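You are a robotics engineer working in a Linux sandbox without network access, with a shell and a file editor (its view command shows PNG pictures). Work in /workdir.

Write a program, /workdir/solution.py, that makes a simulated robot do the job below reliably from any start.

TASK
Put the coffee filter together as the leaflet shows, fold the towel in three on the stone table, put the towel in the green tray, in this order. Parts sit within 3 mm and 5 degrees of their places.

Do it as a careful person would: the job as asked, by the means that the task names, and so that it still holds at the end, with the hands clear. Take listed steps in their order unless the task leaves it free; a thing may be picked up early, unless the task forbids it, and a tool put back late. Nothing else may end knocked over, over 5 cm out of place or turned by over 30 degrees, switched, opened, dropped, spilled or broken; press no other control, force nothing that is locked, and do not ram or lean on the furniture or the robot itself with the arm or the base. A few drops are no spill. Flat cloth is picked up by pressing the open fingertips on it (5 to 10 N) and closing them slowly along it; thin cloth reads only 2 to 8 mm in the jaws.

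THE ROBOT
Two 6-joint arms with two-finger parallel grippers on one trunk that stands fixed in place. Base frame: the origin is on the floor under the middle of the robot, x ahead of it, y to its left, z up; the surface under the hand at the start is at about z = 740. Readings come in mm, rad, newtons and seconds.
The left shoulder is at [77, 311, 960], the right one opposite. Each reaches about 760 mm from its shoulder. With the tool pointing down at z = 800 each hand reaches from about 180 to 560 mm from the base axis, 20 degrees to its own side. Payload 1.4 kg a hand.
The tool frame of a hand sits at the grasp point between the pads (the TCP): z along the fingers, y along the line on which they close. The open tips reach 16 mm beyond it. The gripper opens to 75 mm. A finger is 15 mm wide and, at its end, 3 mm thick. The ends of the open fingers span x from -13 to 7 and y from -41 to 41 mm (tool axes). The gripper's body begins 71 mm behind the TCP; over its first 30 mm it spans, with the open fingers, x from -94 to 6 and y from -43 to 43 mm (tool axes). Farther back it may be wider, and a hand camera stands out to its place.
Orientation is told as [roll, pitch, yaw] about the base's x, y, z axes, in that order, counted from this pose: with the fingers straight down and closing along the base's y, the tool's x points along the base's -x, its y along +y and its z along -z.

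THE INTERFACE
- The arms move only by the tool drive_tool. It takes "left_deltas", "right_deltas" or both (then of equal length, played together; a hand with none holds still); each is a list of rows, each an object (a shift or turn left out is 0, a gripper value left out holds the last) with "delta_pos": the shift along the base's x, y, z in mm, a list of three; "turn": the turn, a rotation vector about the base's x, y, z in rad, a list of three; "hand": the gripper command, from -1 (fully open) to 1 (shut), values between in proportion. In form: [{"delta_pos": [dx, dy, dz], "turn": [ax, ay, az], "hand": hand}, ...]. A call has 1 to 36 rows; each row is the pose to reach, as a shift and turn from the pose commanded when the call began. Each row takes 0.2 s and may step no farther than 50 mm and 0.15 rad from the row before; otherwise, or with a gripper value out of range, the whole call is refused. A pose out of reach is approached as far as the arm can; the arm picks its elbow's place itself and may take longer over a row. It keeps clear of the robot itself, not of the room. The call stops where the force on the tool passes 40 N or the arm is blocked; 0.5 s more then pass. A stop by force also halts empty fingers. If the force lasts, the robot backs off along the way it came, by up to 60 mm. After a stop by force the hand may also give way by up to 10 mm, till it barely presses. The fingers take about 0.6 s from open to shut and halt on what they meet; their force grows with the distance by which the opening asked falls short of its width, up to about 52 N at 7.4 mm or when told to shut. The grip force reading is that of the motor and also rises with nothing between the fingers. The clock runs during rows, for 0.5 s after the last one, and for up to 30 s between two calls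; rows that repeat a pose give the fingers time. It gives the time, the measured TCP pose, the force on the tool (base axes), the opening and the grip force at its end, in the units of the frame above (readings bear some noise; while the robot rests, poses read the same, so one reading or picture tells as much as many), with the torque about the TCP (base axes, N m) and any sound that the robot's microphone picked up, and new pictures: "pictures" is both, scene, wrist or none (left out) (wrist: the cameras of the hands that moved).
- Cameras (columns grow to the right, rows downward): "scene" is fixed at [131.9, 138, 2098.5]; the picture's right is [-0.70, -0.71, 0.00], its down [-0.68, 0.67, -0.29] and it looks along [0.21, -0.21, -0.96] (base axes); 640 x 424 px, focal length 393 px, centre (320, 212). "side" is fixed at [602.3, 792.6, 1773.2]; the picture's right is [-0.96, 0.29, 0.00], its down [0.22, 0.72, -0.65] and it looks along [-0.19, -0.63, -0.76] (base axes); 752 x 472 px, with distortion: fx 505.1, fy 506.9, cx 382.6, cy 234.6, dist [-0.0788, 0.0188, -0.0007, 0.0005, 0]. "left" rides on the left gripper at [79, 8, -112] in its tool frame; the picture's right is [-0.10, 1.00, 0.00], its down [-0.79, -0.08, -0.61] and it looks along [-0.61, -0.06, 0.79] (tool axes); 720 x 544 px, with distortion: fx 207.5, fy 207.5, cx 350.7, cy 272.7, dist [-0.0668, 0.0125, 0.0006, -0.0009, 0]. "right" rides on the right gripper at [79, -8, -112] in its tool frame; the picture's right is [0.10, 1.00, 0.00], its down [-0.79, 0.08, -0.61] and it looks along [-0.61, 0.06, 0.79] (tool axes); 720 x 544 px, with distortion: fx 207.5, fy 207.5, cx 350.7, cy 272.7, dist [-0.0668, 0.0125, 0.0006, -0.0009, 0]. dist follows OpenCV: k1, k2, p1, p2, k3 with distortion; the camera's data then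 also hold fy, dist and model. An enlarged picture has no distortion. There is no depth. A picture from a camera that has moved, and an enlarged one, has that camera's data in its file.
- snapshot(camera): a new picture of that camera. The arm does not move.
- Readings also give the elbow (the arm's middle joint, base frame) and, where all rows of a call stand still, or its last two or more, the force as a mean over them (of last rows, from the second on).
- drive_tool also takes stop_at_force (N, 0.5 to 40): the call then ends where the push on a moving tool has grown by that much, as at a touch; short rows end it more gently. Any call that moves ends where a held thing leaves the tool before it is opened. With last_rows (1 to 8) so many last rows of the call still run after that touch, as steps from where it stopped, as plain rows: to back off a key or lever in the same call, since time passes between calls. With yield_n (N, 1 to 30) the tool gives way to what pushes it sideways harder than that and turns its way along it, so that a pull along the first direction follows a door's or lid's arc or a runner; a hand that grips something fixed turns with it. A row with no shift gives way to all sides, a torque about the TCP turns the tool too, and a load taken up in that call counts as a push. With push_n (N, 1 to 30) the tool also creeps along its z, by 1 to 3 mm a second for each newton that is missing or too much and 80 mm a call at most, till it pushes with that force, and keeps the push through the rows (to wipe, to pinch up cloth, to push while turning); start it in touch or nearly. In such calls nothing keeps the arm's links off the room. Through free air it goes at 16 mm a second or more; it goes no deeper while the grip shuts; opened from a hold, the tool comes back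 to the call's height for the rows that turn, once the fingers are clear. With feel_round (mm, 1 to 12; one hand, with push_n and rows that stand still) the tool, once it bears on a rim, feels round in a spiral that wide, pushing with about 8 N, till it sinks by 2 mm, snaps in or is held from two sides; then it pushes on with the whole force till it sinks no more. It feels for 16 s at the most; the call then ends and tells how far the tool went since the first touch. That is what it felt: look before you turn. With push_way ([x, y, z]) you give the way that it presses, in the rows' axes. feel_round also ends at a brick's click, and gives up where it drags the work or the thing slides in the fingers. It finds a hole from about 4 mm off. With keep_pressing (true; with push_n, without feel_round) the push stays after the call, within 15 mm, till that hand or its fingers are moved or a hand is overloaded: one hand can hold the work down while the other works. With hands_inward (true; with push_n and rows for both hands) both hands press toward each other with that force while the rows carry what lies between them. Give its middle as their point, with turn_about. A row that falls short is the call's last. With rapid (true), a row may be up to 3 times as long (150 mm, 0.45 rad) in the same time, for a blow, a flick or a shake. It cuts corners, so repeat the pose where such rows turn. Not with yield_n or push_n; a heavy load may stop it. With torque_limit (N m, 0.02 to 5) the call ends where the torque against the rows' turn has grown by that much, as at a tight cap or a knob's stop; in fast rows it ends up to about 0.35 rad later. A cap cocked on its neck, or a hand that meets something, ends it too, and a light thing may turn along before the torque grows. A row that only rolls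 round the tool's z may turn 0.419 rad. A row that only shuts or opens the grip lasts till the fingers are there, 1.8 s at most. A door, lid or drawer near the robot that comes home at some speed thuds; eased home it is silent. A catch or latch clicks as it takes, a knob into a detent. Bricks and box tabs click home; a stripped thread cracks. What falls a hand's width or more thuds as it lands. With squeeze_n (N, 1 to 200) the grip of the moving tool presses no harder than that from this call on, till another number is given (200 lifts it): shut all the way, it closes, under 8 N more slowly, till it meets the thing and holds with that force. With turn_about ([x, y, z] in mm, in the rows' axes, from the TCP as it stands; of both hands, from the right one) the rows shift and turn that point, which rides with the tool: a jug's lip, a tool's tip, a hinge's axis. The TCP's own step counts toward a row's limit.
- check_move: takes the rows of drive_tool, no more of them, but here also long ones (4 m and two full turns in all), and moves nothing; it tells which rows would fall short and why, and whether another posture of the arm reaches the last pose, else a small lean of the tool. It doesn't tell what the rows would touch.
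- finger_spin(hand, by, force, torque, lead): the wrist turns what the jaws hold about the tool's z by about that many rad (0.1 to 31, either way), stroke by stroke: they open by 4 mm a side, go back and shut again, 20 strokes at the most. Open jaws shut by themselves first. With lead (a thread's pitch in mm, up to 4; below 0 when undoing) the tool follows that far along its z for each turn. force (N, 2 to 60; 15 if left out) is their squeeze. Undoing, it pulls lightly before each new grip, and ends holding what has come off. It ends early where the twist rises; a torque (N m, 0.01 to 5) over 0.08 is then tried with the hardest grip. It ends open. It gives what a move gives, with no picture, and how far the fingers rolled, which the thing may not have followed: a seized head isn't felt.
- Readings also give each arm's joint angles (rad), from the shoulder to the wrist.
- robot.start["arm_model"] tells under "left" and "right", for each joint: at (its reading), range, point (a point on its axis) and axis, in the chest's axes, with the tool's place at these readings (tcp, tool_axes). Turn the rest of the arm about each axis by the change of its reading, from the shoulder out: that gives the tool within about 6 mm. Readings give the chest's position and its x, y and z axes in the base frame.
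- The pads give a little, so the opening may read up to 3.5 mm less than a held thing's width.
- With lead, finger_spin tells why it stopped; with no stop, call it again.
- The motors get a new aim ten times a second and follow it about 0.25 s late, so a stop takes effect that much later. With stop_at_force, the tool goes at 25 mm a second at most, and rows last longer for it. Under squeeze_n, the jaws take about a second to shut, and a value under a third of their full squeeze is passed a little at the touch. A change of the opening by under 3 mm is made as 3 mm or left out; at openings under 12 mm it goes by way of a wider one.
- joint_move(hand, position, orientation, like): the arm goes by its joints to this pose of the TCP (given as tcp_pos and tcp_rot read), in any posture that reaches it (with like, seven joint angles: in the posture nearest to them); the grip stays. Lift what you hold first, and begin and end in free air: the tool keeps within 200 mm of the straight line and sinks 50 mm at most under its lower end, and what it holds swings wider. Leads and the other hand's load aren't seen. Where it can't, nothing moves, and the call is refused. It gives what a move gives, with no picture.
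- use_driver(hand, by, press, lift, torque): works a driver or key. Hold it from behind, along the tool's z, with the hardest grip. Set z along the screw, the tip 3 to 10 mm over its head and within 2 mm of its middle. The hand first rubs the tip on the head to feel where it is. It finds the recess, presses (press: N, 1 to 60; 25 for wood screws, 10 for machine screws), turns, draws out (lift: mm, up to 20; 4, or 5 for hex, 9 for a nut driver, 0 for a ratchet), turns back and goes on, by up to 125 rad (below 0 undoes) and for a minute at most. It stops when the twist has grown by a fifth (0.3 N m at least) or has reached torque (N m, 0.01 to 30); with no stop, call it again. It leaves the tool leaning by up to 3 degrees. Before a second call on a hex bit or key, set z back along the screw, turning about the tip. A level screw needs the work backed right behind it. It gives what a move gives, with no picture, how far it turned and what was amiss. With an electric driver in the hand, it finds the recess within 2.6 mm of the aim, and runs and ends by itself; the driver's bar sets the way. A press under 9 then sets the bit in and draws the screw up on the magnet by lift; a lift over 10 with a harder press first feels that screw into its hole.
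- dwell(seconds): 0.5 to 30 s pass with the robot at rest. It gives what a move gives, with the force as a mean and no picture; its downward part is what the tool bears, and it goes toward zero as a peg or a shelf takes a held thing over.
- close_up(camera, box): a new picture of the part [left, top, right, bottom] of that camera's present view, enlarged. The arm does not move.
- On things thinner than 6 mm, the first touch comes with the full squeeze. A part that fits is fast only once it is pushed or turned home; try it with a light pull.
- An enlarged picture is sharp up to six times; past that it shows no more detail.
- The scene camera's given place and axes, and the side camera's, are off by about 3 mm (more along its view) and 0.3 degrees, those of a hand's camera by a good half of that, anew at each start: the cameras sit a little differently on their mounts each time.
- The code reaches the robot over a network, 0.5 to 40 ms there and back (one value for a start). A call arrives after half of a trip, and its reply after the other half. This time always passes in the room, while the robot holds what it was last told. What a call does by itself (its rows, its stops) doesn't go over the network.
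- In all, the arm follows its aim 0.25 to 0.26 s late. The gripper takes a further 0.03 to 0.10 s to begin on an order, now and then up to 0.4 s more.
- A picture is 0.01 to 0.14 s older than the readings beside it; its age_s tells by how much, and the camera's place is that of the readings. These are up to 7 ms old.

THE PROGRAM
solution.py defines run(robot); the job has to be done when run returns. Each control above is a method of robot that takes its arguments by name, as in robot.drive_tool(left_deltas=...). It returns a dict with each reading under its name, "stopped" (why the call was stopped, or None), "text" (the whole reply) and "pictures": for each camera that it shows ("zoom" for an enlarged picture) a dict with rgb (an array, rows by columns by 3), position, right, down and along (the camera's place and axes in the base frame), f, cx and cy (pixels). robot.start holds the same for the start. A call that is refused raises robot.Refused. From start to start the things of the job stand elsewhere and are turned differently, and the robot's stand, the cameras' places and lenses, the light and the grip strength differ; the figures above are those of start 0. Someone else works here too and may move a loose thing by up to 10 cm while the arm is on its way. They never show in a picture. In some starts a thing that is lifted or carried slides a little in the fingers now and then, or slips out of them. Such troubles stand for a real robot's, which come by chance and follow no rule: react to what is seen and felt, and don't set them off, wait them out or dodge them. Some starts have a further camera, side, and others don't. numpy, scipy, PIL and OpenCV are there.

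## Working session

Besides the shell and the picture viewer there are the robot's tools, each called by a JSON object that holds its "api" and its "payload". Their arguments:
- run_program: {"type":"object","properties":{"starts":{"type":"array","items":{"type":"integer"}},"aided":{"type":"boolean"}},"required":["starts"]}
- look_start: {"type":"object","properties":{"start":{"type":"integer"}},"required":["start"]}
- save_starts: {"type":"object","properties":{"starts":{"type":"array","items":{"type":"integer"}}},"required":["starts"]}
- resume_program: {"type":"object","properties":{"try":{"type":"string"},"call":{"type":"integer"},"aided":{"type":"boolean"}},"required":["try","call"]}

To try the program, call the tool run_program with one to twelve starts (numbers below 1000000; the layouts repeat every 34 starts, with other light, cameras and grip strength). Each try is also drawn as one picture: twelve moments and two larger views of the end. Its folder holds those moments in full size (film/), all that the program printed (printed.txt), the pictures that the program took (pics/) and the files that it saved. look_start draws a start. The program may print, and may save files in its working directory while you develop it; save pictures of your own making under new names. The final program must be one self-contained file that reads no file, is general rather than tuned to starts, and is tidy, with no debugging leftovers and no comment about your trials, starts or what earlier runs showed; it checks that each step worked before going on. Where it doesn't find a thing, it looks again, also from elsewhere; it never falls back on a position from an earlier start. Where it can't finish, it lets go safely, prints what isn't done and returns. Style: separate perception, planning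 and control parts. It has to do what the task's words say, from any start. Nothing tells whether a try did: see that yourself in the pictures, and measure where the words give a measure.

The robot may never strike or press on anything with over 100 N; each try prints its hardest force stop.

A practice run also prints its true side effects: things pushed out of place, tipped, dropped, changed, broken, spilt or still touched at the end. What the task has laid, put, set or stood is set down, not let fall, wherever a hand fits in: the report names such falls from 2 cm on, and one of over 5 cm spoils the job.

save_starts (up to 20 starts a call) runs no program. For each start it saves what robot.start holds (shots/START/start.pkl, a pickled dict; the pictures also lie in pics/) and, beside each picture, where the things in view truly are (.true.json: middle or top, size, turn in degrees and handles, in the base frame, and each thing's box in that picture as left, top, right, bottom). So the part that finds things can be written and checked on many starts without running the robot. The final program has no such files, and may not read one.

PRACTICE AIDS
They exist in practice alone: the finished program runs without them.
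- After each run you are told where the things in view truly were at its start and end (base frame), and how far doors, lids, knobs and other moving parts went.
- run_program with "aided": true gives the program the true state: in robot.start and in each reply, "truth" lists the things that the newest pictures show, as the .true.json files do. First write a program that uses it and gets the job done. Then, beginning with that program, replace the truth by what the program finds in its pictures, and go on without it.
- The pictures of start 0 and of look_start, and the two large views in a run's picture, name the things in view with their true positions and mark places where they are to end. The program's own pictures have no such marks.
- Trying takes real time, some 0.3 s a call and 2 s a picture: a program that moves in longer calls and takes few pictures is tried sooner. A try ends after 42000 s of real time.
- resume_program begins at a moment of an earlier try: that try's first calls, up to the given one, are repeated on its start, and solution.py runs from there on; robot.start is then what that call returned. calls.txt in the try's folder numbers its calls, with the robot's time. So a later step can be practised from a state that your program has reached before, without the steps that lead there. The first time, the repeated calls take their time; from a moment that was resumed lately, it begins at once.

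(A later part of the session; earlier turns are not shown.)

```bash
cd /workdir; cat src/l_filter_job.py src/n_run.py
```

```text
# ======================================================================== the job: the filter

def best_worth(row):
    return max(map(by_worth, row.values()), default=-np.inf)


class FilterJob:
    """Stack the chamber on the cup, lower the plunger into it and put the lid on."""

    ORDER = (CUP, CHAMBER, PLUNGER, LID)
    TOPS = (None, CUP, CHAMBER, CHAMBER, LID)
    COCKED = 0.11

    def __init__(self, bench):
        self.bench, self.rig = bench, bench.rig
        self.planner = FilterPlanner(bench.room, self.rig.arms)
        self.arm = self.planner.arm
        self.side = self.arm.side
        self.loose, self.cup, self.built, self.sited, self.carried = {}, None, 0, False, None

    def run(self):
        troubles = 0
        for _ in range(16):
            try:
                if not self.loose:
                    self.survey()
                if self.built < 4 and not self.advance():
                    self.loose = {}
            except Failure:
                self.put_down()
                self.loose, troubles = {}, troubles + 1
                if troubles > 2:
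                    raise
            if self.built == 4:
                self.bench.posts = [self.top().post()]
                return
        raise Failure(f"the {self.ORDER[self.built].name} does not go into its place")

    def confirm(self):
        """See that the stack still stands whole, and put its lid back if that has come off."""
        top = self.top()
        if not any(self.in_place(LID, self.look_at(top, 9.0)) for _ in self.viewpoints(top.centre, 3)):
            self.loose, self.built = {}, 3
            self.run()

    def advance(self):
        """Bring the next part to its place, or nearer to it; tells whether all is still known."""
        planner, part = self.planner, self.loose.get(self.ORDER[self.built])
        if part is None:
            return False
        others = self.others(part.kind)
        if part.kind is CUP:
            fit_to_build = planner.can_build(part, others)
            limit = np.inf if not fit_to_build else -1 if self.sited else planner.drawback(part) - 25
            move = self.relocation(part, lambda spot: planner.drawback(spot) < limit and planner.can_build(spot, others))
            if move or not fit_to_build:
                self.sited = True
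                return self.relocate(part, move)
            self.book(part)
            return True
        goal = seated(part.kind, self.cup)
        attitudes = self.grasp(part, goal)
        if attitudes is None:
            return self.relocate(part, self.relocation(part, lambda spot: len(planner.grasps(spot, goal, others)) > 8))
        return self.add(part, *attitudes)

    # ---- what stands where

    def top(self):
        return seated(self.TOPS[self.built], self.cup)

    def others(self, kind):
        return [part for part in self.loose.values() if part.kind is not kind] + ([self.top()] if self.built else [])

    def safe_z(self):
        return max([part.post()[3] for part in self.others(None)] + [BOARD_Z + CHAMBER.height + 8]) + 22

    def restack(self, top):
        """Take the place of the whole stack from that of its top part."""
        self.cup = Part(CUP, top.point(CUP.level - top.kind.seat), top.axis)

    def book(self, top):
        self.loose.pop(self.ORDER[self.built], None)
        self.built += 1
        self.restack(top)

    def look(self, middle, radius):
        return Sight(self.rig.close_up(self.side, around(middle, radius)), self.bench.table_colours[self.side])

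    def look_at(self, part, reach):
        return self.look(part.centre, part.kind.radius + reach + 12).track(part, reach, 4.0, 0.1)

    def viewpoints(self, point, count):
        """Take the hand to one place after another from which it sees a point."""
        for route in itertools.islice(self.planner.look_routes(point, self.safe_z() + 25, self.others(None)), count):
            if self.rig.play(route.paths({self.side: FULL_OPENING})):
                yield

    def sightings(self):
        """Rays to round steel faces: from the scene camera, then from the hand at several places."""
        board, colours = self.planner.board, self.bench.table_colours
        self.bench.park()
        sight = Sight(self.rig.close_up("scene", around(at(board.middle, BOARD_Z), 250)), colours["scene"])
        yield sight.view.position, sight.discs(board.middle)
        for along in (-110, 0, 110):
            for _ in self.viewpoints(at(board.point(along, 0), BOARD_Z + 70), 1):
                sight = Sight(self.rig.picture(self.side), colours[self.side])
                yield sight.view.position, sight.discs(board.middle)

    def identify(self, eye, ray, roles):
        """For each role (a kind and the height of its foot), the worth and the fit of the round face on a ray."""
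        guesses = [Part(kind, eye + ray * (BOARD_Z - 2 + foot + kind.level - eye[2]) / ray[2]) for kind, foot in roles]
        middle = np.mean([guess.centre for guess in guesses], axis=0)
        rows = []
        for _ in self.viewpoints(middle, 3):
            sight = self.look(middle, 80)
            fits = [sight.track(guess, 11.0, 8.0, 0.25) for guess in guesses]
            rows.append({role: (self.planner.likeness(part, role[1]), part) for role, part in zip(roles, fits)})
            if best_worth(rows[-1]) > 0.6 or len(rows) > 1 and max(part.seen for part in fits) < 0.15:
                break
        return max(rows, key=best_worth, default={})

    def roles(self, built):
        """What is to be seen when so many parts are in place: the loose ones and the top of the stack."""
        top = [(self.TOPS[built], self.TOPS[built].seat)] if built else []
        return [(kind, 0.0) for kind in self.ORDER[built:]] + top

    def survey(self):
        """Find the loose parts and the stack, on which the next part may have come to lie."""
        states = [self.built, self.built + 1] if self.built > 1 else [0, 2] if self.built else [0]
        roles, rows = list(dict.fromkeys(role for built in states for role in self.roles(built))), []
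        for eye, rays in self.sightings():
            for ray in rays:
                if any(norm(np.cross(max(row.values(), key=by_worth)[1].centre - eye, ray)) < 22 for row in rows):
                    continue
                row = self.identify(eye, ray, roles)
                if best_worth(row) > 0.3:
                    rows.append(row)
                    if self.adopt(states[0], rows):
                        return
            if self.adopt(states[-1], rows):
                return
        raise Failure("a part of the filter is not to be found upright")

    def adopt(self, built, rows):
        """Take it that so many parts are in place, if the faces found bear that out."""
        roles = self.roles(built)
        choices = [[row[role] for row, role in zip(order, roles)] for order in itertools.permutations(rows, len(roles))]
        best = max(choices, key=lambda choice: sum(map(by_worth, choice)), default=None)
        if best is None or min(map(by_worth, best)) < 0.2:
            return False
        parts = [part for _, part in best]
        cocked = built and parts[-1].kind is CHAMBER and parts[-1].tilt > self.COCKED
        if cocked or built > self.built and not self.in_place(self.ORDER[built - 1], parts[-1]):
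            if self.ORDER[built - 1] is PLUNGER and not cocked:
                return False
            self.built = 1 if cocked else self.built
            self.loose, self.cup = {part.kind: part for part in parts}, self.planner.standing(CUP, parts[-1].point(0))
            return True
        self.loose, self.built = {part.kind: part for part in parts[:4 - built]}, built
        if built:
            self.restack(parts[-1])
        return True

    def in_place(self, kind, top):
        """Whether the part just added sits right, judged by a fit to the top of the stack."""
        ground = max(self.planner.standing(CUP, top.centre).point(0)[2], self.cup.point(0)[2])
        slant = min(top.tilt, max(norm(top.axis - self.cup.axis), top.tilt - 0.05))
        if top.seen < 0.5 or slant > 0.06 or top.point(-top.kind.seat)[2] > ground + 5:
            return False
        if kind is CHAMBER:
            return True
        if kind is LID:
            places = itertools.chain([None], self.viewpoints(top.centre, 2))
            return any(self.look(top.centre, 45).knob_contrast(top) > 0.15 for _ in places)
        plunger = Part(PLUNGER, top.point(PLUNGER.seat + PLUNGER.level - CHAMBER.seat), top.axis)
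        return any(self.look(top.centre, 45).shows_knob(plunger) for _ in self.viewpoints(top.centre, 2))

    # ---- handling

    def pad(self):
        position, axes = self.arm.pose
        return position + axes @ PAD

    def placed(self, held):
        position, axes = self.arm.pose
        return held.moved(axes, position)

    def gripped(self, part):
        position, axes = self.arm.pose
        return part.moved(axes.T, -axes.T @ position)

    def holding(self, kind):
        return abs(self.arm.opening - kind.grip_width + 1.5) < 4

    def travel(self, position, axes, hanging, opening=None):
        """Go over all parts to a pose, with something that hangs this far below the TCP."""
        z = self.safe_z() + hanging
        start, first_axes = self.arm.aim
        poses = [(at(start, max(z, start[2])), first_axes), (at(position, max(z, position[2])), axes, opening),
                 (position, axes)]
        return self.rig.play({self.side: through(self.arm.aim, poses)})

    def pick(self, part, axes):
        """Take a part and lift it; gives it in the tool's frame, or None."""
        kind, rig, side = part.kind, self.rig, self.side
        self.travel(part.point(kind.height + 22) - axes @ PAD, axes, 20, jaw_width(kind))
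        found = self.look_at(part, 9.0)
        if found.seen < 0.5:
            rig.shift(side, (self.safe_z() + 25 - self.pad()[2]) * UP)
            fits = (self.look_at(part, 9.0) for _ in self.viewpoints(part.centre, 2))
            found = next((other for other in fits if other.seen >= 0.5), None)
            if found is None:
                return None
            self.travel(found.point(kind.height + 22) - axes @ PAD, axes, 20, jaw_width(kind))
        rig.nudge(side, PAD, found.point(kind.height + 22), 1.5)
        rig.shift(side, found.point(kind.grip_level) - self.pad(), stop_at_force=12.0)
        rig.nudge(side, PAD, found.point(kind.grip_level), 1.2, 3)
        held, self.carried = self.gripped(found), kind
        rig.stand({side: [0.0]}, squeeze_n=20.0)
        rig.stand({side: [0.0] * 2}, squeeze_n=45.0)
        rig.shift(side, 20 * found.axis)
        held = self.in_hand(held, 5.0)
        if held is None or not is_firm(held):
            self.put_down()
            return None
        return held

    def in_hand(self, held, reach, sight=None):
        """The held part anew in the tool's frame, or None if the hand has lost it."""
        if not self.holding(held.kind):
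            return None
        sight, bore = sight or self.look(self.placed(held).centre, 50), held.kind in TUBES
        found = sight.track(self.placed(held), reach, reach, reach / 30, bore=bore)
        if found.seen < 0.5:
            fits = [sight.track(self.placed(guess), 5.0, 5.0, 0.15, bore=bore) for guess in slips(held)]
            found = max([found] + [part for part in fits if part.seen > 0.5], key=lambda part: part.seen)
        return self.gripped(found) if found.seen > 0.35 else held

    def release(self, kind):
        """Open the fingers and draw them up, clear of all parts."""
        self.rig.stand({self.side: [20.0 if kind is PLUNGER else jaw_width(kind)] * 2})
        self.carried = None
        self.rig.shift(self.side, max(self.safe_z() + 12 - self.pad()[2], kind.height - kind.grip_level + 25) * UP)

    def put_down(self):
        """Lower what the hand still holds till it stands on something, and let go."""
        if self.carried:
            if self.holding(self.carried):
                self.rig.shift(self.side, (TABLE_Z + self.carried.grip_level - self.pad()[2]) * UP, stop_at_force=10.0)
            self.release(self.carried)

    def set_down(self, held, axes, goal):
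        """Stand the held part on a free spot; tells whether it stands there."""
        if norm(goal.centre - self.placed(held).centre) > 70:
            self.travel(goal.point(32) - axes @ held.point(0), axes, held.kind.grip_level + 12)
            held = self.in_hand(held, 4.0) or held
        if self.holding(held.kind):
            axes = turn_onto(axes @ held.axis, UP) @ axes
            self.rig.move(self.side, goal.point(14) - axes @ held.point(0), axes, step=15.0)
            self.rig.nudge(self.side, held.point(0), goal.point(10), 2.0)
            self.rig.shift(self.side, -13 * UP, stop_at_force=10.0)
        self.release(held.kind)
        self.loose[held.kind] = self.look_at(goal, 8.0)
        return self.loose[held.kind].seen > 0.5

    def grasp(self, part, goal):
        """The best attitudes for taking a part to its goal that the robot itself finds free, or None."""
        for take, give in self.planner.grasps(part, goal, self.others(part.kind))[:30]:
            grip = part.point(part.kind.grip_level - 3) - take @ PAD
            if self.rig.is_clear({self.side: [(at(grip, SAFE_Z), take, None), (grip, take, None)]}):
                return take, give
        return None

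    def relocation(self, part, suits):
        """The first spot that suits a part, with the attitudes that take it there, or None."""
        spots = filter(suits, self.planner.spots(part, self.others(part.kind)))
        for spot in itertools.islice(spots, 0, 40, 4):
            attitudes = self.grasp(part, spot)
            if attitudes:
                return spot, *attitudes
        return None

    def relocate(self, part, move):
        if move is None:
            raise Failure(f"the hand cannot bring the {part.kind.name} to a good place")
        spot, take, give = move
        held = self.pick(part, take)
        return held is not None and self.set_down(held, give, spot)

    def hover(self, held, axes, under, offset):
        """Bring the held part's foot to this offset from the stack's rim, and fit both anew.

        None stands for a part that is lost from the hand or from sight.
        """
        far = offset[2] > 15
        leeway = (9.0, 2.0, 0.01, 1.4) if far else (2.5, 0.7, 0.01, 1.1) if offset[2] > 0 else (3.0, 2.0, 0.03, 2.2)
        self.rig.move(self.side, under.centre + offset - axes @ held.point(0), axes, step=15.0)
        for _ in range(3):
            self.rig.nudge(self.side, held.point(0), under.centre + offset, 2.5 if far else 0.9)
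            if not self.holding(held.kind):
                return None, under
            rise = max(offset[2] + held.kind.level, 0) / 2
            sight = self.look(under.centre + rise * UP, 44 + rise / 2)
            if far or held.kind is CHAMBER:
                held = self.in_hand(held, 4.0, sight)
            under = sight.track(under, *leeway)
            if under.seen < 0.4 or far and under.tilt > self.COCKED or not is_firm(held):
                return held, None
            if far or norm((self.placed(held).point(0) - under.centre - offset)[:2]) < 1.0:
                break
        return held, under

    def slip_on(self, held, axes, under):
        """Lean the chamber or the lid, dip its low edge into the rim, sweep that to the wall and lower it."""
        out, up = unit(at(-axes[:2, 0], 0)), under.axis
        held, under = self.hover(held, rotation(0.09 * np.cross(UP, out)) @ axes, under, 6 * up - 4.5 * out)
        if held is not None and under is not None:
            for depth, ahead, tries in ((0.3, -4.5, 2), (1.0, 2.5, 4), (5.5, 2.5, 2)):
                self.rig.nudge(self.side, held.point(0), under.centre - depth * up + ahead * out, 1.3, tries)
            held = self.in_hand(held, 3.0)
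        return held, under

    def lower_into(self, held, axes, under):
        """Lower the plunger down the middle of the chamber till it is just over the floor."""
        held, under = self.hover(held, axes, under, 5 * under.axis)
        if held is not None and under is not None:
            floor = (PLUNGER.seat - CHAMBER.seat - CHAMBER.height) * under.axis
            self.rig.nudge(self.side, held.point(0), under.centre - 7 * under.axis, 1.5, 2)
            for depth in (0.5, 0.85, 0.85):
                way = under.centre + depth * floor - self.placed(held).point(0)
                if way[2] < -3:
                    self.rig.shift(self.side, way, stop_at_force=12.0)
            if (self.placed(held).point(0) - under.centre - floor)[2] < 15:
                held, found = self.hover(held, self.arm.aim[1], under, floor + 4 * under.axis)
                under = found or under
        return held, under

    def add(self, part, take, give):
        """Take a loose part and seat it on the stack; tells whether all is still known."""
        kind, held, under = part.kind, self.pick(part, take), self.top()
        if held is None:
            return False
        del self.loose[kind]
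        self.travel(under.centre + 28 * UP - give @ held.point(0), give, kind.grip_level + 12)
        for attempt in range(5):
            held, under = self.hover(held, turn_onto(give @ held.axis, under.axis) @ give, under, 28 * UP)
            if held is None or under is None:
                break
            self.restack(under)
            if self.built == 1 and attempt and not self.planner.stands_firm(self.cup):
                break
            insert = self.lower_into if kind is PLUNGER else self.slip_on
            held, under = insert(held, turn_onto(give @ held.axis, under.axis) @ give, under)
            if held is None or under is None:
                break
            self.restack(under)
            error = self.placed(held).point(0) - seated(kind, self.cup).point(0)
            ahead = error[:2] @ unit(-give[:2, 0])
            if error[2] < 8 if kind is PLUNGER else error[2] < 4.5 + attempt / 2 and ahead > -1:
                return self.leave(kind)
            self.rig.shift(self.side, (under.centre[2] + 20 - self.placed(held).point(0)[2]) * UP)
        spots = self.planner.spots(part, self.others(kind))
        if self.holding(kind) and spots:
            self.rig.shift(self.side, 25 * UP)
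            self.set_down(held, take, spots[0])
        self.put_down()
        return False

    def leave(self, kind):
        """Let go of a part on the stack and see how it sits; one that sits badly counts as loose again."""
        self.release(kind)
        top = self.look_at(seated(self.TOPS[self.built + 1], self.cup), 9.0)
        if self.in_place(kind, top):
            self.book(top)
            return True
        self.loose[kind] = top
        return top.seen > 0.5 and kind is not PLUNGER


# ======================================================================== the whole job

def run(robot):
    bench = Bench(Rig(robot))
    to_do = ["put the coffee filter together", "fold the towel and put it in the tray"]
    try:
        bench.calibrate()
        coffee_filter = FilterJob(bench)
        coffee_filter.run()
        to_do.pop(0)
        TowelJob(bench).run()
        to_do = ["keep the coffee filter together"]
        coffee_filter.confirm()
        to_do = []
    except Failure as failure:
        print(f"Not done: {'; '.join(to_do)}. Reason: {failure}.")
    try:
        bench.park()
    except Failure as failure:
        print(f"The hands could not be drawn back: {failure}.")
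```

```bash
cd /workdir; cat src/a_head.py src/dd_parts.py src/fa_plan_filter.py src/h_job.py
```

```text
"""Assemble the coffee filter, fold the towel in three and lay it in the green tray.

Lengths are in mm, angles in rad, and places in the robot's base frame.
"""
import copy
import itertools

import cv2
import numpy as np
from scipy import ndimage
from scipy.spatial.transform import Rotation

TABLE_Z = 740.0
BOARD_SIZE, BOARD_Z = (300.0, 130.0), TABLE_Z + 8
TRAY_SIZE, TRAY_RIM_Z, TRAY_FLOOR_Z = (340.0, 180.0), TABLE_Z + 22, TABLE_Z + 4
TOWEL_LENGTH, TOWEL_WIDTH = 380.0, 280.0
FULL_OPENING, FINGERTIP = 75.0, np.array([-3.0, 0.0, 16.0])
SIDES = ("left", "right")
UP = np.array([0.0, 0.0, 1.0])


class Failure(Exception):
    """A step could not be done."""


# ======================================================================== perception: the filter's parts

class Kind:
    """A part's measures, from its foot: its round top face, its grip and its seat above the cup's foot."""

    def __init__(self, name, radius, level, height, grip_width, grip_level, seat):
        self.name, self.radius, self.level, self.height = name, radius, level, height
        self.grip_width, self.grip_level, self.seat = grip_width, grip_level, seat


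CUP = Kind("cup", 27.25, 58.0, 58.0, 56.0, 38.0, 0.0)
CHAMBER = Kind("chamber", 27.25, 68.0, 68.0, 56.0, 48.0, 51.0)
PLUNGER = Kind("plunger", 22.35, 3.0, 50.0, 13.0, 46.0, 58.0)
LID = Kind("lid", 27.25, 8.0, 26.0, 16.0, 21.0, 112.0)
TUBES, BORE = (CUP, CHAMBER), 25.7


class Part:
    """A part in its place: the middle of its round top face, and its axis."""

    def __init__(self, kind, centre, axis=UP, seen=0.0):
        self.kind, self.centre, self.axis, self.seen = kind, np.array(centre, float), unit(axis), seen

    @property
    def tilt(self):
        return float(np.arccos(np.clip(self.axis[2], -1, 1)))

    @property
    def lowest(self):
        return self.point(0)[2] - 24 * np.sin(self.tilt)

    def point(self, level):
        return self.centre + (level - self.kind.level) * self.axis

    def spokes(self, eye, angles):
        """Directions square to the axis, at these angles from the one that faces an eye."""
        aside = unit(np.cross(self.axis, eye - self.centre))
        return np.multiply.outer(np.cos(angles), np.cross(aside, self.axis)) + np.multiply.outer(np.sin(angles), aside)

    def moved(self, turn, shift):
        return Part(self.kind, turn @ self.centre + shift, turn @ self.axis, self.seen)

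    def post(self):
        """An upright cylinder round the part: x, y, radius and top."""
        slant = np.sin(self.tilt)
        return (*self.point(self.kind.height / 2)[:2], self.kind.radius + slant * self.kind.height / 2,
                self.point(self.kind.height)[2] + slant * self.kind.radius)


class Sight:
    """A picture of steel parts. Their tops mirror the bluish ceiling, and the tubes are dark inside."""

    def __init__(self, view, table):
        colours = Colours(view, table, 1.0)
        self.view = view
        self.shine = np.clip((colours.blue - colours.red) / 0.15, -0.3, 1.5) * (1 - colours.tray)
        self.dark = -np.log(colours.relative.mean(axis=-1) + 0.03) / 2

    def discs(self, middle):
        """The rays from the camera to the round steel faces near a place, the clearest first."""
        grid = Grid(middle, 280, 2.0)
        shine = np.clip(1.5 * sample(self.shine, grid.pixels(self.view, BOARD_Z + 35)), 0, 1)
        radii = np.hypot(*np.mgrid[-19:20, -19:20]) * grid.step
        inside, ring = (cv2.filter2D(shine, -1, (mask / mask.sum()).astype(np.float32))
                        for mask in (radii < 23, (radii > 31) & (radii < 38)))
        score, rays = cv2.GaussianBlur(inside - 1.2 * ring, (0, 0), 2), []
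        while score.max() > 0.2 and len(rays) < 7:
            cell = cv2.minMaxLoc(score)[3]
            rays.append(unit(at(grid.world(cell), BOARD_Z + 35) - self.view.position))
            cv2.circle(score, cell, 19, 0, -1)
        return rays

    def shows_knob(self, plunger):
        """Whether the round edge of the plunger's knob shows against the smooth inside of the chamber."""
        spokes = at(heading(np.arange(24) * np.pi / 12), 0)[:, None] * np.arange(4.0, 7.6, 0.5)[:, None]
        rings = (plunger.point(PLUNGER.height) + at(shift, 0) + spokes
                 for shift in itertools.product(range(-5, 6), repeat=2))
        return any(np.percentile(np.ptp(sample(self.dark, self.view.project(ring)), axis=1), 15) > 0.1 for ring in rings)

    def knob_contrast(self, lid):
        """How much darker it is where the lid's black knob should be than on its face to either side."""
        spokes = lid.spokes(self.view.position, np.outer([1, -1], np.linspace(1.0, 2.5, 12)))
        knob, face = (sample(self.dark, self.view.project(ring))
                      for ring in (lid.point(LID.height) + 4.5 * spokes, lid.centre + 21 * spokes))
        return float(knob.min() - np.percentile(face, 85))

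    def track(self, guess, reach, depth, slant, arc=np.pi, bore=False):
        """A part fitted to the edge of its top face, or of its bore, on the arc that faces the camera.

        The guess may be off by reach sideways, depth along its axis and slant in tilt.
        """
        view, cue, radius = (self.view, self.dark, BORE) if bore else (self.view, self.shine, guess.kind.radius)
        x = first = np.r_[guess.centre, guess.axis[:2] / guess.axis[2]]
        angles = np.linspace(-arc, arc, 90, endpoint=False)

        def misfit(x):
            axis = unit([x[3], x[4], 1])
            hits = view.position + rays * ((x[:3] - view.position) @ axis / (rays @ axis))[:, None]
            return np.linalg.norm(hits - x[:3], axis=1) - radius

        for search in np.geomspace(reach, 1.2, 4):
            spokes = Part(guess.kind, x[:3], [x[3], x[4], 1]).spokes(view.position, angles)
            radii = radius + np.arange(-search - 1, search + 1, 0.1)
            pixels = view.project(x[:3] + spokes[:, None] * radii[:, None])
            sums = np.cumsum(sample(cue, pixels), axis=1) / 10
            inner, outer = sums[:, 10:-10] - sums[:, :-20], sums[:, 20:] - sums[:, 10:-10]
            drop = (inner - outer) * soft((inner - 0.25) / 0.3)
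            good = (drop.max(axis=1) > 0.22) & view.sees(x[:3] + radius * spokes, 8)
            if good.sum() < 12:
                return Part(guess.kind, guess.centre, guess.axis)
            rays = view.rays(pixels[good, drop.argmax(axis=1)[good] + 10])
            x = fit(misfit, x, first, [reach, reach, depth, slant, slant], search / 5, 4)
        return Part(guess.kind, x[:3], [x[3], x[4], 1], float(np.sum(abs(misfit(x)) < 0.35)) / len(angles))


# ======================================================================== planning: the filter

PAD = np.array([-2.0, 0.0, 9.0])
CLEARANCE = 35.0
PLATFORM_X, PLATFORM_Z = 175.0, 858.0


def jaw_width(kind):
    return min(kind.grip_width + 22, FULL_OPENING)


def slips(held):
    """Where a part, given in the tool's frame, may be after it has slid or swung between the pads."""
    slides = np.arange(0, held.kind.height - held.kind.grip_level + 4, 7)
    for slide, swing in itertools.product(slides, (0, -0.25, 0.25, -0.5, 0.5)):
        turn = rotation([0, swing, 0])
        yield held.moved(turn, PAD - turn @ (PAD + slide * held.axis))


def is_firm(held):
    """Whether a part, given in the tool's frame, still lies deep enough between the pads."""
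    kind = held.kind
    return (PAD - held.point(kind.grip_level)) @ held.axis < min(kind.height - kind.grip_level + 0.5, 9)


def post_gap(points, posts):
    """The distance of points from the posts and from the robot's platform."""
    x, y, z = np.moveaxis(points, -1, 0)
    gaps = [outside(np.hypot(x - px, y - py) - radius, z - top) for px, py, radius, top in posts]
    return np.min(gaps + [outside(x - PLATFORM_X, z - PLATFORM_Z)], axis=0)


def hand_gap(position, axes, opening, posts):
    """The least gap round a hand with its jaws at this opening."""
    half = opening / 2
    balls = np.array([(-3, half + 1, 9, 8), (-5, half + 2, -10, 11), (-10, half + 2, -38, 17), (-22, half + 2, -22, 12),
                      (-45, half + 2, -48, 16), (-20, 25, -88, 24), (-72, 25, -88, 24), (-42, 0, -125, 62),
                      (*CAMERA, 28)])
    balls = np.r_[balls, balls * [1, -1, 1, 1]]
    middles = position[..., None, :] + np.swapaxes(axes @ balls[:, :3].T, -1, -2)
    return np.min(post_gap(middles, posts) - balls[:, 3], axis=-1)


def in_sight(position, axes, point, posts):
    """Whether the camera of a hand in this pose has a free view of a point."""
    eye = position + axes @ CAMERA
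    ray = point + (eye - point)[..., None, :] * np.linspace(0.1, 0.9, 17)[:, None]
    return post_gap(ray, [post for post in posts if norm(point[:2] - post[:2]) > 20]).min(axis=-1) > 3


class FilterPlanner:
    """Chooses the cup's site, and how the hand is turned to take and to set each part."""

    TILTS = np.arange(-0.6, 1.11, 0.1)[:, None]
    TURNS = np.linspace(-1.8, 1.8, 19)

    def __init__(self, room, arms):
        self.room, self.arms, self.board = room, arms, room.board
        self.arm = min(arms.values(), key=lambda arm: norm(arm.kinematics.base - room.board.middle))

    def holds(self, part, others, lift):
        """Hand attitudes on a part, by tilt and turn, and the worth of each from its seat up to lift."""
        yaws = self.arm.kinematics.bearing(part.centre) + self.TURNS
        axes = turn_onto(UP, part.axis) @ attitude(0.0, -self.TILTS, yaws)
        worth, posts = [], [other.post() for other in others]
        for level in (0.0, lift):
            position = part.point(part.kind.grip_level + level) - axes @ PAD
            space = np.nan_to_num(self.room.ball_space(self.arm, arm_balls(self.arm, position, axes)))
            room = np.minimum(hand_gap(position, axes, jaw_width(part.kind), posts), space - 3)
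            worth.append(np.where(self.arm.reaches(position, axes) & (room > 0), np.minimum(room, 12), -np.inf))
        return axes, (np.min(worth, axis=0) + 6 * in_sight(position, axes, part.centre, posts)
                      - 20 * abs(self.TILTS - 0.3) - 2 * abs(self.TURNS))

    def grasps(self, part, goal, others):
        """Pairs of attitudes in which the hand takes a part and sets it in its goal, the best first."""
        under = [other for other in others if norm((other.centre - goal.centre)[:2]) < 20]
        entry = max([other.point(other.kind.height)[2] - goal.point(0)[2] for other in under] + [0.0])
        take, take_worth = self.holds(part, others, CLEARANCE)
        give, give_worth = self.holds(goal, [other for other in others if other not in under], entry + CLEARANCE)
        worth = take_worth + give_worth.max(axis=1, keepdims=True)
        if under:
            worth[(self.TILTS[:, 0] < 0.15) | (self.TILTS[:, 0] > (0.75 if part.kind is CHAMBER else 0.55))] = -np.inf
        order = zip(*np.unravel_index(np.argsort(-worth, axis=None), worth.shape))
        return [(take[i, j], give[i, give_worth[i].argmax()]) for i, j in order if np.isfinite(worth[i, j])]

    def standing(self, kind, xy):
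        return Part(kind, at(xy, (BOARD_Z if self.board.distance(xy) < 0 else TABLE_Z) + kind.level))

    def likeness(self, part, foot):
        """How well a fit shows, and how well its height suits a part with its foot so high over the ground."""
        ground = part.point(0) - foot * UP
        on_board = (part.tilt < 0.07 or foot) and self.board.distance(ground) < 3
        error = part.lowest - foot - (BOARD_Z if on_board else TABLE_Z)
        return part.seen - (error / 12) ** 2 - (part.tilt > 0.5)

    def stands_firm(self, cup):
        """Whether the cup stands level and clear of the board's edge, even if it is nudged outward."""
        outward = heading(self.arm.kinematics.bearing(cup.centre))
        edges = self.board.distance(cup.point(0)[:2] + np.outer([0, 10], outward))
        return cup.tilt < 0.06 and (edges.max() < -14 or edges.min() > 30)

    def can_build(self, cup, others):
        """Whether the hand can set the other parts on the cup where it stands."""
        tilts = abs(self.TILTS[:, 0] - 0.35) < 0.2
        return self.stands_firm(cup) and all(
            np.isfinite(self.holds(seated(kind, cup), others, CLEARANCE + 25)[1][tilts]).any() for kind in (CHAMBER, LID))

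    def drawback(self, cup):
        """How far a site is from the arm's steadiest reach, and how much it is in the towel's way."""
        xy = cup.point(0)[:2]
        lane_side = np.sign(self.board.local(self.room.tray.middle)[1])
        return max(abs(norm(xy - self.arm.kinematics.base) - 360) - 50, 0) + max(lane_side * self.board.local(xy)[1], 0)

    def spots(self, part, others):
        """A part as it would stand on the free spots of the board, the nearest or, for the cup, the best first."""
        spots = [self.standing(part.kind, xy) for xy in self.board.point(*np.mgrid[-125:126:8, -40:41:8].reshape(2, -1))
                 if all(norm(xy - other.post()[:2]) > other.post()[2] + part.kind.radius + 15 for other in others)]
        return sorted(spots, key=lambda spot: norm((spot.point(0) - part.point(0))[:2])
                      + (8 * self.drawback(spot) - 2 * min(-self.board.distance(spot.centre), 35) if part.kind is CUP else 0))

    def look_routes(self, point, z, others):
        """Routes to poses from which the hand's camera looks down on a point at a slant, from several sides."""
        bearing, posts = self.arm.kinematics.bearing(point), [other.post() for other in others]
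        for turn in (0, 0.8, -0.8, 1.5, -1.5):
            for back in (10, 60, -30, 110):
                way = [stance(point[:2] - back * heading(bearing + turn), z, bearing + turn)]
                route = Route(self.room, self.arms, {self.arm.side: way}, 45.0, 0.25)
                if route.lack <= 0 and in_sight(*(poses[-1] for poses in route.poses[self.arm.side]), point, posts):
                    yield route
                    break


def seated(kind, cup):
    """A part of this kind in its place on the cup."""
    return Part(kind, cup.point(kind.seat + kind.level), cup.axis)


# ======================================================================== the job: common steps

SAFE_Z = TRAVEL_Z + FINGERTIP[2]


class Bench:
    """The rig and what is known of the table."""

    def __init__(self, rig):
        self.rig = rig
        self.table, self.slabs, self.posts, self.table_colours = None, {}, [], {}

    @property
    def room(self):
        return Room(self.table, self.slab("tray"), self.slab("board"), self.posts)

    def slab(self, name):
        return Rect(self.slabs[name][:2], self.slabs[name][2], *SLABS[name][0])

    def find_again(self, view):
        """Follow the tray and the board to where a scene picture shows them; tells whether one has moved."""
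        moved = False
        for name in SLABS:
            place = find_slab(view, name)
            if place is not None and self.slab(name).distance(Rect(place[:2], place[2], *SLABS[name][0]).corners()).max() > 5:
                self.slabs[name], moved = place, True
        return moved

    def rest_pose(self, side):
        arm = self.rig.arms[side]
        return at(arm.kinematics.base + [115, 30 * arm.sign], 1030), attitude(0.0, -0.35, 0.0)

    def way_up(self, side):
        """A pose straight above the hand, clear of all that stands on the table."""
        arm = self.rig.arms[side]
        position, axes = arm.aim
        if position[2] >= SAFE_Z:
            return position, axes
        return np.array([max(position[0], 270.0), position[1], SAFE_Z]), axes

    def park(self, sides=SIDES):
        """Draw the hands back over the platform, out of the scene camera's view of the table."""
        for _ in range(4):
            away = [side for side in sides if norm(self.rig.arms[side].aim[0] - self.rest_pose(side)[0]) > 20]
            if not away or self.rig.move_all({side: [self.way_up(side), self.rest_pose(side)] for side in away}, 46.0):
                return
            self.part_hands()

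    def part_hands(self):
        """Move the hands apart, each as far as it has room, when they are in each other's way."""
        apart = unit((self.rig.arms["left"].pose[0] - self.rig.arms["right"].pose[0]) * [1, 1, 0])
        for side, arm in self.rig.arms.items():
            position, axes = arm.pose
            way = 30 * arm.sign * apart + 8 * UP
            if self.table is None or self.room.ball_space(arm, arm_balls(arm, position + way, axes)) > 5:
                self.rig.shift(side, way)

    def survey_poses(self, side):
        """Varied hand poses from which the camera sees the tray and the board."""
        arm = self.rig.arms[side]
        middle = np.mean([place[:2] for place in self.slabs.values()], axis=0)
        bearing = np.clip(arm.kinematics.bearing(middle), -0.85, 0.85)
        poses = []
        for swing, reach, z, tilt, turn in ((0.0, 290, 960, 0.05, 0.35), (-0.45, 330, 885, 0.0, -0.3),
                                            (-0.4, 420, 900, 0.0, 0.6), (-0.15, 510, 930, 0.4, 0.9),
                                            (0.1, 490, 940, 0.35, -0.1), (0.15, 400, 885, -0.1, -0.4),
                                            (0.1, 340, 900, 0.0, 0.8)):
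            direction = bearing - arm.sign * swing
            position = at(arm.kinematics.base + reach * heading(direction), z)
            position[0] = max(position[0], 280.0)
            yaw = direction + arm.sign * turn
            tilt = max(tilt, arm.least_tilt(position, yaw, margin=0.15))
            if tilt < 1.0:
                poses.append((position, attitude(0.0, -tilt, yaw)))
        return poses

    def find_slabs(self, scene):
        """Where the tray and the board roughly are: in a scene picture, or else as the hands see them."""
        self.slabs = {name: find_slab(scene, name) for name in SLABS}
        for side, arm in self.rig.arms.items():
            lost = [name for name in SLABS if self.slabs[name] is None]
            if lost:
                self.rig.move(side, at(arm.kinematics.base + [300, 0], 1080), attitude(0.0, -0.4, 0.0), step=46.0)
                view = self.rig.picture(side)
                self.slabs.update({name: find_slab(view, name) for name in lost})
                self.park([side])
        if any(place is None for place in self.slabs.values()):
            raise Failure("the tray or the board is not to be seen")

    def hand_shots(self, side):
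        """Pictures from a hand's camera, each with the side, the joint readings and the friction's lean."""
        arm, shots = self.rig.arms[side], []
        for pose in self.survey_poses(side):
            self.rig.move(side, *pose, step=46.0)
            shots.append((self.rig.raw_picture(side), side, arm.joints, arm.lean))
        self.table_colours[side] = np.median([table_colour(shot[0]) for shot in shots], axis=0)
        self.park([side])
        return shots

    def calibrate(self):
        """Find the tray and the board, and with them the errors of the arms and the scene camera."""
        rig = self.rig
        self.park()
        for _ in range(3):
            scene = rig.raw_picture("scene")
            self.table_colours["scene"] = table_colour(scene)
            self.find_slabs(scene)
            errors, rig.scene_error, self.slabs, misfit = calibrate(
                {side: arm.kinematics for side, arm in rig.arms.items()}, [scene],
                self.hand_shots("left") + self.hand_shots("right"), self.slabs)
            if all(len(gaps) > 30 and np.median(gaps) < 1.5 for gaps in misfit.values()):
                break
        else:
            raise Failure("the cameras do not agree on where things are")
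        for side, arm in rig.arms.items():
            arm.errors = errors[side]
            arm.aim = arm.pose
        self.table = table_frame(self.slab("tray"), self.slab("board"))
```

```bash
cd /workdir; cat src/m_towel_job.py src/fc_plan_tray.py
```

```text
# ======================================================================== the job: the towel

class TowelJob:
    """Open the towel, fold it in three and lay it in the tray.

    The towel is opened by going from hold to hold. Hung from one hand, its lowest point is a corner;
    laid from two corners, it shows the others; laid from the corners of a short edge, it lies flat.
    """

    PATIENCE = 4500.0

    def __init__(self, bench):
        self.bench, self.rig = bench, bench.rig
        self.hands = ClothHands(bench)
        self.planner = TowelPlanner(bench.room, self.rig)
        self.span, self.ages = NARROW, dict.fromkeys(SIDES, 0)
        self.by_hem, self.folded, self.refusals = False, False, 0
        self.errand, self.tray_steps, self.deeper = None, 0, 0.0

    def run(self):
        troubles = 0
        while self.rig.time < self.PATIENCE:
            self.hands.open_empty()
            held = self.hands.holding()
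            try:
                if (self.from_table, self.from_one_hand, self.from_both_hands)[len(held)]():
                    return
            except Failure:
                self.put_down()
                troubles += 1
                if troubles > 12:
                    raise
        self.put_down()
        raise Failure("the towel does not come to lie right")

    # ---- looking

    def off_limits(self, xy):
        room = self.bench.room
        return (room.table.distance(xy) > 40) | (room.board.distance(xy) < 4)

    def look(self, camera, middle, half):
        """The cloth round a place, in an enlarged picture."""
        view = self.rig.close_up(camera, at(middle + half * heading(np.arange(16) * np.pi / 8), TABLE_Z))
        arms = [arm for side, arm in self.rig.arms.items() if side != camera]
        return Cloth(view, middle, half, self.bench.table_colours[camera], self.off_limits,
                     lambda xy: behind_arms(arms, view.position, xy))

    def overviews(self):
        """Pictures of the table: from the scene camera with the hands parked, then from each hand."""
        self.bench.park()
        view = self.rig.picture("scene")
        if self.bench.find_again(view) and not self.errand:
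            self.planner = TowelPlanner(self.bench.room, self.rig)
        self.planner.room = self.bench.room
        yield "scene", view
        for side in SIDES:
            self.go(self.planner.lookouts(side, self.planner.lane.point(-THIRD, 0)), 45.0, best_tilt=0.35)
            yield side, self.rig.picture(side)
            self.bench.park([side])

    def survey(self):
        """The whole towel, wherever it lies."""
        for camera, view in self.overviews():
            place = find_towel(view, self.bench.table.middle, self.bench.table_colours[camera], self.off_limits)
            cloth = place and self.look(camera, place[0], max(place[1], 110) + 65)
            if cloth and cloth.tips:
                if camera == "scene" and not cloth.is_whole():
                    side = min(SIDES, key=lambda side: norm(self.hands.tip(side)[:2] - cloth.middle))
                    self.go(self.planner.asides(side), best_tilt=0.35)
                    cloth = self.look(camera, cloth.middle, 260.0)
                    self.bench.park()
                return cloth
        raise Failure("the towel is not to be seen")

    def accepts(self, flaw):
        """Whether a flaw of so many mm will do. Each refusal makes the next verdict a little milder."""
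        good = flaw < 14 + 6 * self.refusals
        self.refusals += not good
        return good

    def is_neat(self, cloth):
        """Whether the folded towel will do. A fresh fold must leave a margin for its way into the tray."""
        flaw = cloth.fold_flaw()
        return flaw < 32 and (self.tray_steps > 0 or self.accepts(flaw - 6))

    # ---- handling

    def go(self, choices, step=40.0, **options):
        """Follow the first of these ways that is clear."""
        self.hands.carry(self.planner.first_fit(choices, step), step, **options)

    def take(self, pinches):
        """Pinch, trying a hand that misses once more; lets go of all if one stays empty."""
        held = self.hands.pinch(pinches)
        missed = {side: pinch.deeper() for side, pinch in pinches.items() if side not in held}
        if missed:
            self.hands.let_go(missed)
            held += self.hands.pinch(missed)
        for side, pinch in pinches.items():
            self.ages[side] = 0
            if side not in held:
                self.planner.missed.append(pinch.edge.point)
        if len(held) < len(pinches):
            self.hands.let_go(pinches)
        self.span, self.by_hem = NARROW, False
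        return len(held) == len(pinches)

    def both_hold(self):
        return len(self.hands.holding()) == 2

    def put_down(self):
        """Lower what the hands still hold to the table and let go."""
        sides = self.hands.holding()
        if sides:
            middle = np.mean([self.hands.tip(side)[:2] for side in sides], axis=0)
            ways = ({side: [self.hands.stance(side) * [1, 1, 0, 1, 1]
                            + stance(share * (self.planner.lane.point(-130, 0) - middle), TABLE_Z + height, 0)]
                     for side in sides} for height in (25, 70, 140) for share in (1.0, 0.6, 0.3, 0.0))
            way = next((way for way in ways if self.planner.fits(way, 40.0)), None)
            if way:
                self.hands.carry(way)
            self.hands.let_go(sides)

    def lift(self):
        """Lift the towel with both hands till it hangs; tells whether both still hold it."""
        stances = {side: self.hands.stance(side) for side in SIDES}
        self.go(self.planner.gathers(stances, TABLE_Z + hang_depth(self.span) + 25, max(self.span - 20, NARROW)))
        return self.both_hold()

    def stretch(self, step, most):
        """Draw the hanging towel taut; tells whether both hands still hold it."""
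        planner, hands = self.planner, self.hands
        along, aside = planner.lane.local(hands.tip("left") / 2 + hands.tip("right") / 2)
        for span in np.arange(self.span, most, step):
            way = planner.abreast([(along, aside, TABLE_Z + hang_depth(self.span) + 25, span)])
            if not self.both_hold() or not planner.fits(way):
                break
            hands.carry(way)
            if hands.tension() > 3.2:
                break
        self.span = max(hands.span() - 5, NARROW)
        return self.both_hold()

    def lay(self):
        spans = np.arange(self.span - 18 * (self.span > SHORT_SPAN), NARROW - 1, -50)[:3]
        self.go(itertools.chain(*map(self.planner.lays, spans)))
        self.ages = {side: 0 if self.span > TOWEL_LENGTH + 10 else age + 1 for side, age in self.ages.items()}
        return self.both_hold()

    def turn_back(self):
        """Turn the end that hangs from the hands back on to the towel and let go."""
        lane, hands = self.planner.lane, self.hands
        end = -THIRD - Pinch.INSET - 12
        hands.carry({side: [stance(lane.point(along, lane.local(hands.tip(side))[1]), TABLE_Z + height, lane.angle)
                            for along, height in ((end - 65, 85), (end - 35, 42), (end, 12))] for side in SIDES}, 30.0)
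        hands.smooth_out()

    def fold(self):
        """Lay the towel away from the robot and, if its near edge lies well, fold it; tells whether it has."""
        planner, hands = self.planner, self.hands
        self.go(planner.forward_lays(self.span), best_tilt=0.5)
        hem = self.both_hold() and planner.hem(self.look("scene", planner.lane.point(-130, 0), 240.0), -1)
        if hem and self.accepts(hem.flaw):
            hands.carry(planner.zigzag(hem, self.span), (40.0, 25.0, 25.0, 25.0, 20.0), best_tilt=0.5)
            self.folded, self.tray_steps, self.deeper = self.both_hold(), 0, 0.0
            hands.smooth_out()
        return self.folded

    # ---- the next step, by how the towel is held

    def from_table(self):
        """Go on with the towel as it lies; tells whether the job is done."""
        cloth, planner = self.survey(), self.planner
        in_tray = planner.room.tray.distance(cloth.points).max() < 4
        self.folded = self.folded and self.is_neat(cloth) and (in_tray or self.tray_steps < 7)
        if self.folded and not in_tray:
            return self.into_tray(cloth)
        if self.errand and not lies_at(planner.room.tray, self.errand.home, 15):
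            return self.slide_tray(self.errand.home)
        if self.folded:
            return True
        if self.errand:
            self.errand, self.planner = None, TowelPlanner(self.bench.room, self.rig)
        hem = planner.hem(cloth, 1)
        pinches = planner.side_pinches(hem.corners, hem.frame.angle) if hem else {}
        if len(pinches) == 2:
            if self.take(pinches):
                self.span, self.by_hem = max(self.hands.span() - 4, NARROW), self.accepts(hem.flaw)
        elif self.take(pinches or dict([planner.first_pinch(cloth)])) and pinches:
            self.go([planner.hem_pull(*pinches.popitem())], 20.0)
            self.hands.let_go(self.hands.holding())
        return False

    def from_one_hand(self):
        """Let the towel hang, lay its lower end out and take that with the other hand."""
        planner, hands = self.planner, self.hands
        side, = hands.holding()
        other = OTHER[side]
        self.bench.park([other])
        first, last = planner.tail_line(side)
        hands.carry({side: [hands.raised(side, TABLE_Z + 160)] + planner.through(side, [(first, CORNER_HANG_Z)])[side]})
        if not hands.holding([side]):
            return
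        self.rig.stand({other: [0.0]})
        view = self.rig.close_up(other, around(hands.tip(side) - [0, 0, 300], 190))
        length = float(np.clip(hang_length(view, hands.tip(side), self.bench.table_colours[other]) - 20, 200, 430))
        keep = length > 340
        hands.carry(planner.through(side, [(first, TABLE_Z + length + 25),
                                           (first + 0.3 * (last - first), TABLE_Z + length - 35),
                                           (last, TABLE_Z + max(length - 235, 30))] + [(last, TABLE_Z + 30)] * (not keep)))
        if not keep:
            hands.let_go([side])
            self.bench.park([side])
        spot = first + 0.25 * (last - first)
        self.go(planner.lookouts(other, spot), 45.0, openings={other: FULL_OPENING}, best_tilt=0.35)
        cloth = self.look(other, spot, 180.0)
        pinch = cloth.tips and planner.pinch_at(other, cloth.tip(unit(first - last)), hands.stance(side) if keep else None)
        if pinch:
            self.take({other: pinch})
            self.span = length - 60 if keep else NARROW
        elif keep:
            self.bench.park([other])
            hands.carry(planner.through(side, [(last, TABLE_Z + 30)]))
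            hands.let_go([side])

    def from_both_hands(self):
        """Fold the towel if it hangs by a whole hem. Otherwise lay it out, for a better hold."""
        by_hem, self.by_hem = self.by_hem, False
        if not self.lift() or not (self.stretch(14.0, TOWEL_WIDTH) if by_hem else self.stretch(24.0, 460.0)):
            return
        if by_hem and (self.fold() or not self.both_hold() or not self.lift()):
            return
        if self.lay():
            cloth = self.look("scene", self.planner.lane.point(-90, 0), 260.0)
            if self.span < SHORT_SPAN and self.planner.hem(cloth, 1):
                self.turn_back()
            elif self.span < SHORT_SPAN and not by_hem and cloth.breadth_toward(self.planner.lane.along) > 240:
                self.by_hem = True
            else:
                self.change_hold(cloth)

    def change_hold(self, cloth):
        """Let go with one hand and take a corner that lies free with it."""
        planner, hands = self.planner, self.hands
        self.go(planner.leans({side: hands.stance(side) for side in SIDES}))
        side, pinch = (planner.next_pinch(cloth, {side: hands.stance(side) for side in SIDES}, self.ages)
                       or (max(SIDES, key=self.ages.get), None))
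        hands.let_go([side])
        corner = pinch and self.look(side, pinch.edge.point, 170.0).corner_near(pinch.edge.point)
        pinch = corner and planner.pinch_at(side, corner, hands.stance(OTHER[side]))
        if pinch:
            self.take({side: pinch})

    def slide_tray(self, goal):
        self.hands.slide(self.errand.way(self.planner, goal))
        self.bench.slabs["tray"] = np.r_[goal.middle, goal.angle]

    def into_tray(self, cloth):
        """Bring the tray up behind the folded towel or, once it is there, draw the towel in."""
        planner, hands = self.planner, self.hands
        tray, packet = planner.room.tray, planner.packet(cloth)
        self.errand, self.tray_steps = self.errand or TrayErrand(tray, packet), self.tray_steps + 1
        dock = self.errand.dock(packet, planner.room.board)
        if not lies_at(tray, dock, 22) and tray.distance(packet.middle) > 0:
            return self.slide_tray(dock)
        pinches, ways = planner.draw_in(packet, planner.grip_inset(cloth, packet) + self.deeper)
        if len(pinches) < 2:
            self.folded = False
        elif self.take(pinches):
            if hands.hold_layers() or self.deeper > 20:
                hands.carry(ways, 20.0)
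            else:
                self.deeper += 12
            hands.smooth_out(TRAY_FLOOR_Z + 2)


# ======================================================================== planning: the tray

class TrayErrand:
    """The tray's trip round the far right corner of the folded towel to just beyond it, and home again.

    Only there do both hands reach it. The right hand slides it by its left rim, which comes to face the towel.
    """

    GAP = 28.0

    def __init__(self, tray, packet):
        self.home = Rect(tray.middle, packet.angle - np.pi / 2 + wrap(tray.angle - packet.angle + np.pi / 2, np.pi),
                         *TRAY_SIZE)
        self.pivot = packet.point(-packet.length / 2, -packet.width / 2)

    def dock(self, packet, board):
        """The tray's place beyond the towel, shifted to the right as far as the board asks."""
        for aside in range(0, 81, 10):
            dock = Rect(packet.point(-aside, -packet.width / 2 - self.GAP - TRAY_SIZE[1] / 2), packet.angle, *TRAY_SIZE)
            if board.distance(dock.outline()).min() > 18:
                break
        return dock

    def courses(self, tray, goal):
        """Series of places that lead the tray to a goal; they differ in how far back it is kept while it turns.

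        A place is told by the tray's angle and by where the towel's corner lies in the tray's frame.
        """
        mean, beside = self.home.angle + np.pi / 4, TRAY_SIZE[1] / 2 + self.GAP
        start = Rect(tray.middle, mean + wrap(tray.angle - mean, np.pi), *TRAY_SIZE)
        first, last = ((place.angle, *place.local(self.pivot)) for place in (start, goal))
        across, sense = max(first, last), 1 if last > first else -1
        turns = [[(mean, along, beside)] for along in (0, 30, -30, 60, -60, 90)]
        turns += [[(mean, half, beside), (across[0], full, across[2])][::sense] for half, full in ((30, 0), (90, 90))]
        for stops in turns if abs(goal.angle - start.angle) > 0.6 else [[]]:
            legs = [np.linspace(a, b, 5)[1:] for a, b in zip([first] + stops, stops + [last])]
            yield [Rect(Rect(self.pivot, angle, 0, 0).point(-along, -aside), angle, *TRAY_SIZE)
                   for angle, along, aside in np.concatenate([[first]] + legs)]

    def way(self, planner, goal):
        """The stances of the hand that slides the tray to a goal with the least tilt."""
        room, choices = planner.room, []
        for course in self.courses(room.tray, goal):
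            rims = np.array([place.outline() for place in course])
            space = np.min([25 - room.table.distance(rims), room.board.distance(rims), room.post_space(rims) - 10])
            for grip in (0, -40, -80, 40, -120) if space > 5 else ():
                way = [stance(place.point(grip, TRAY_SIZE[1] / 2 - 1.5), TRAY_FLOOR_Z + 6, place.angle) for place in course]
                route = Route(room, planner.arms, {"right": way}, np.inf)
                if route.lack <= 0:
                    choices.append((abs(route.tilts["right"]).max() + abs(grip) / 300 - min(space, 45) / 100, way))
        for _, way in sorted(choices, key=by_worth):
            if planner.fits({"right": [at_height(way[0], TRAVEL_Z)] + way}, 60.0):
                return way
        raise Failure("the hand has no room to slide the tray")


def lies_at(place, goal, tolerance):
    """Whether a rectangle stands within so many mm of another all round."""
    return goal.distance(place.corners()).max() < tolerance
```

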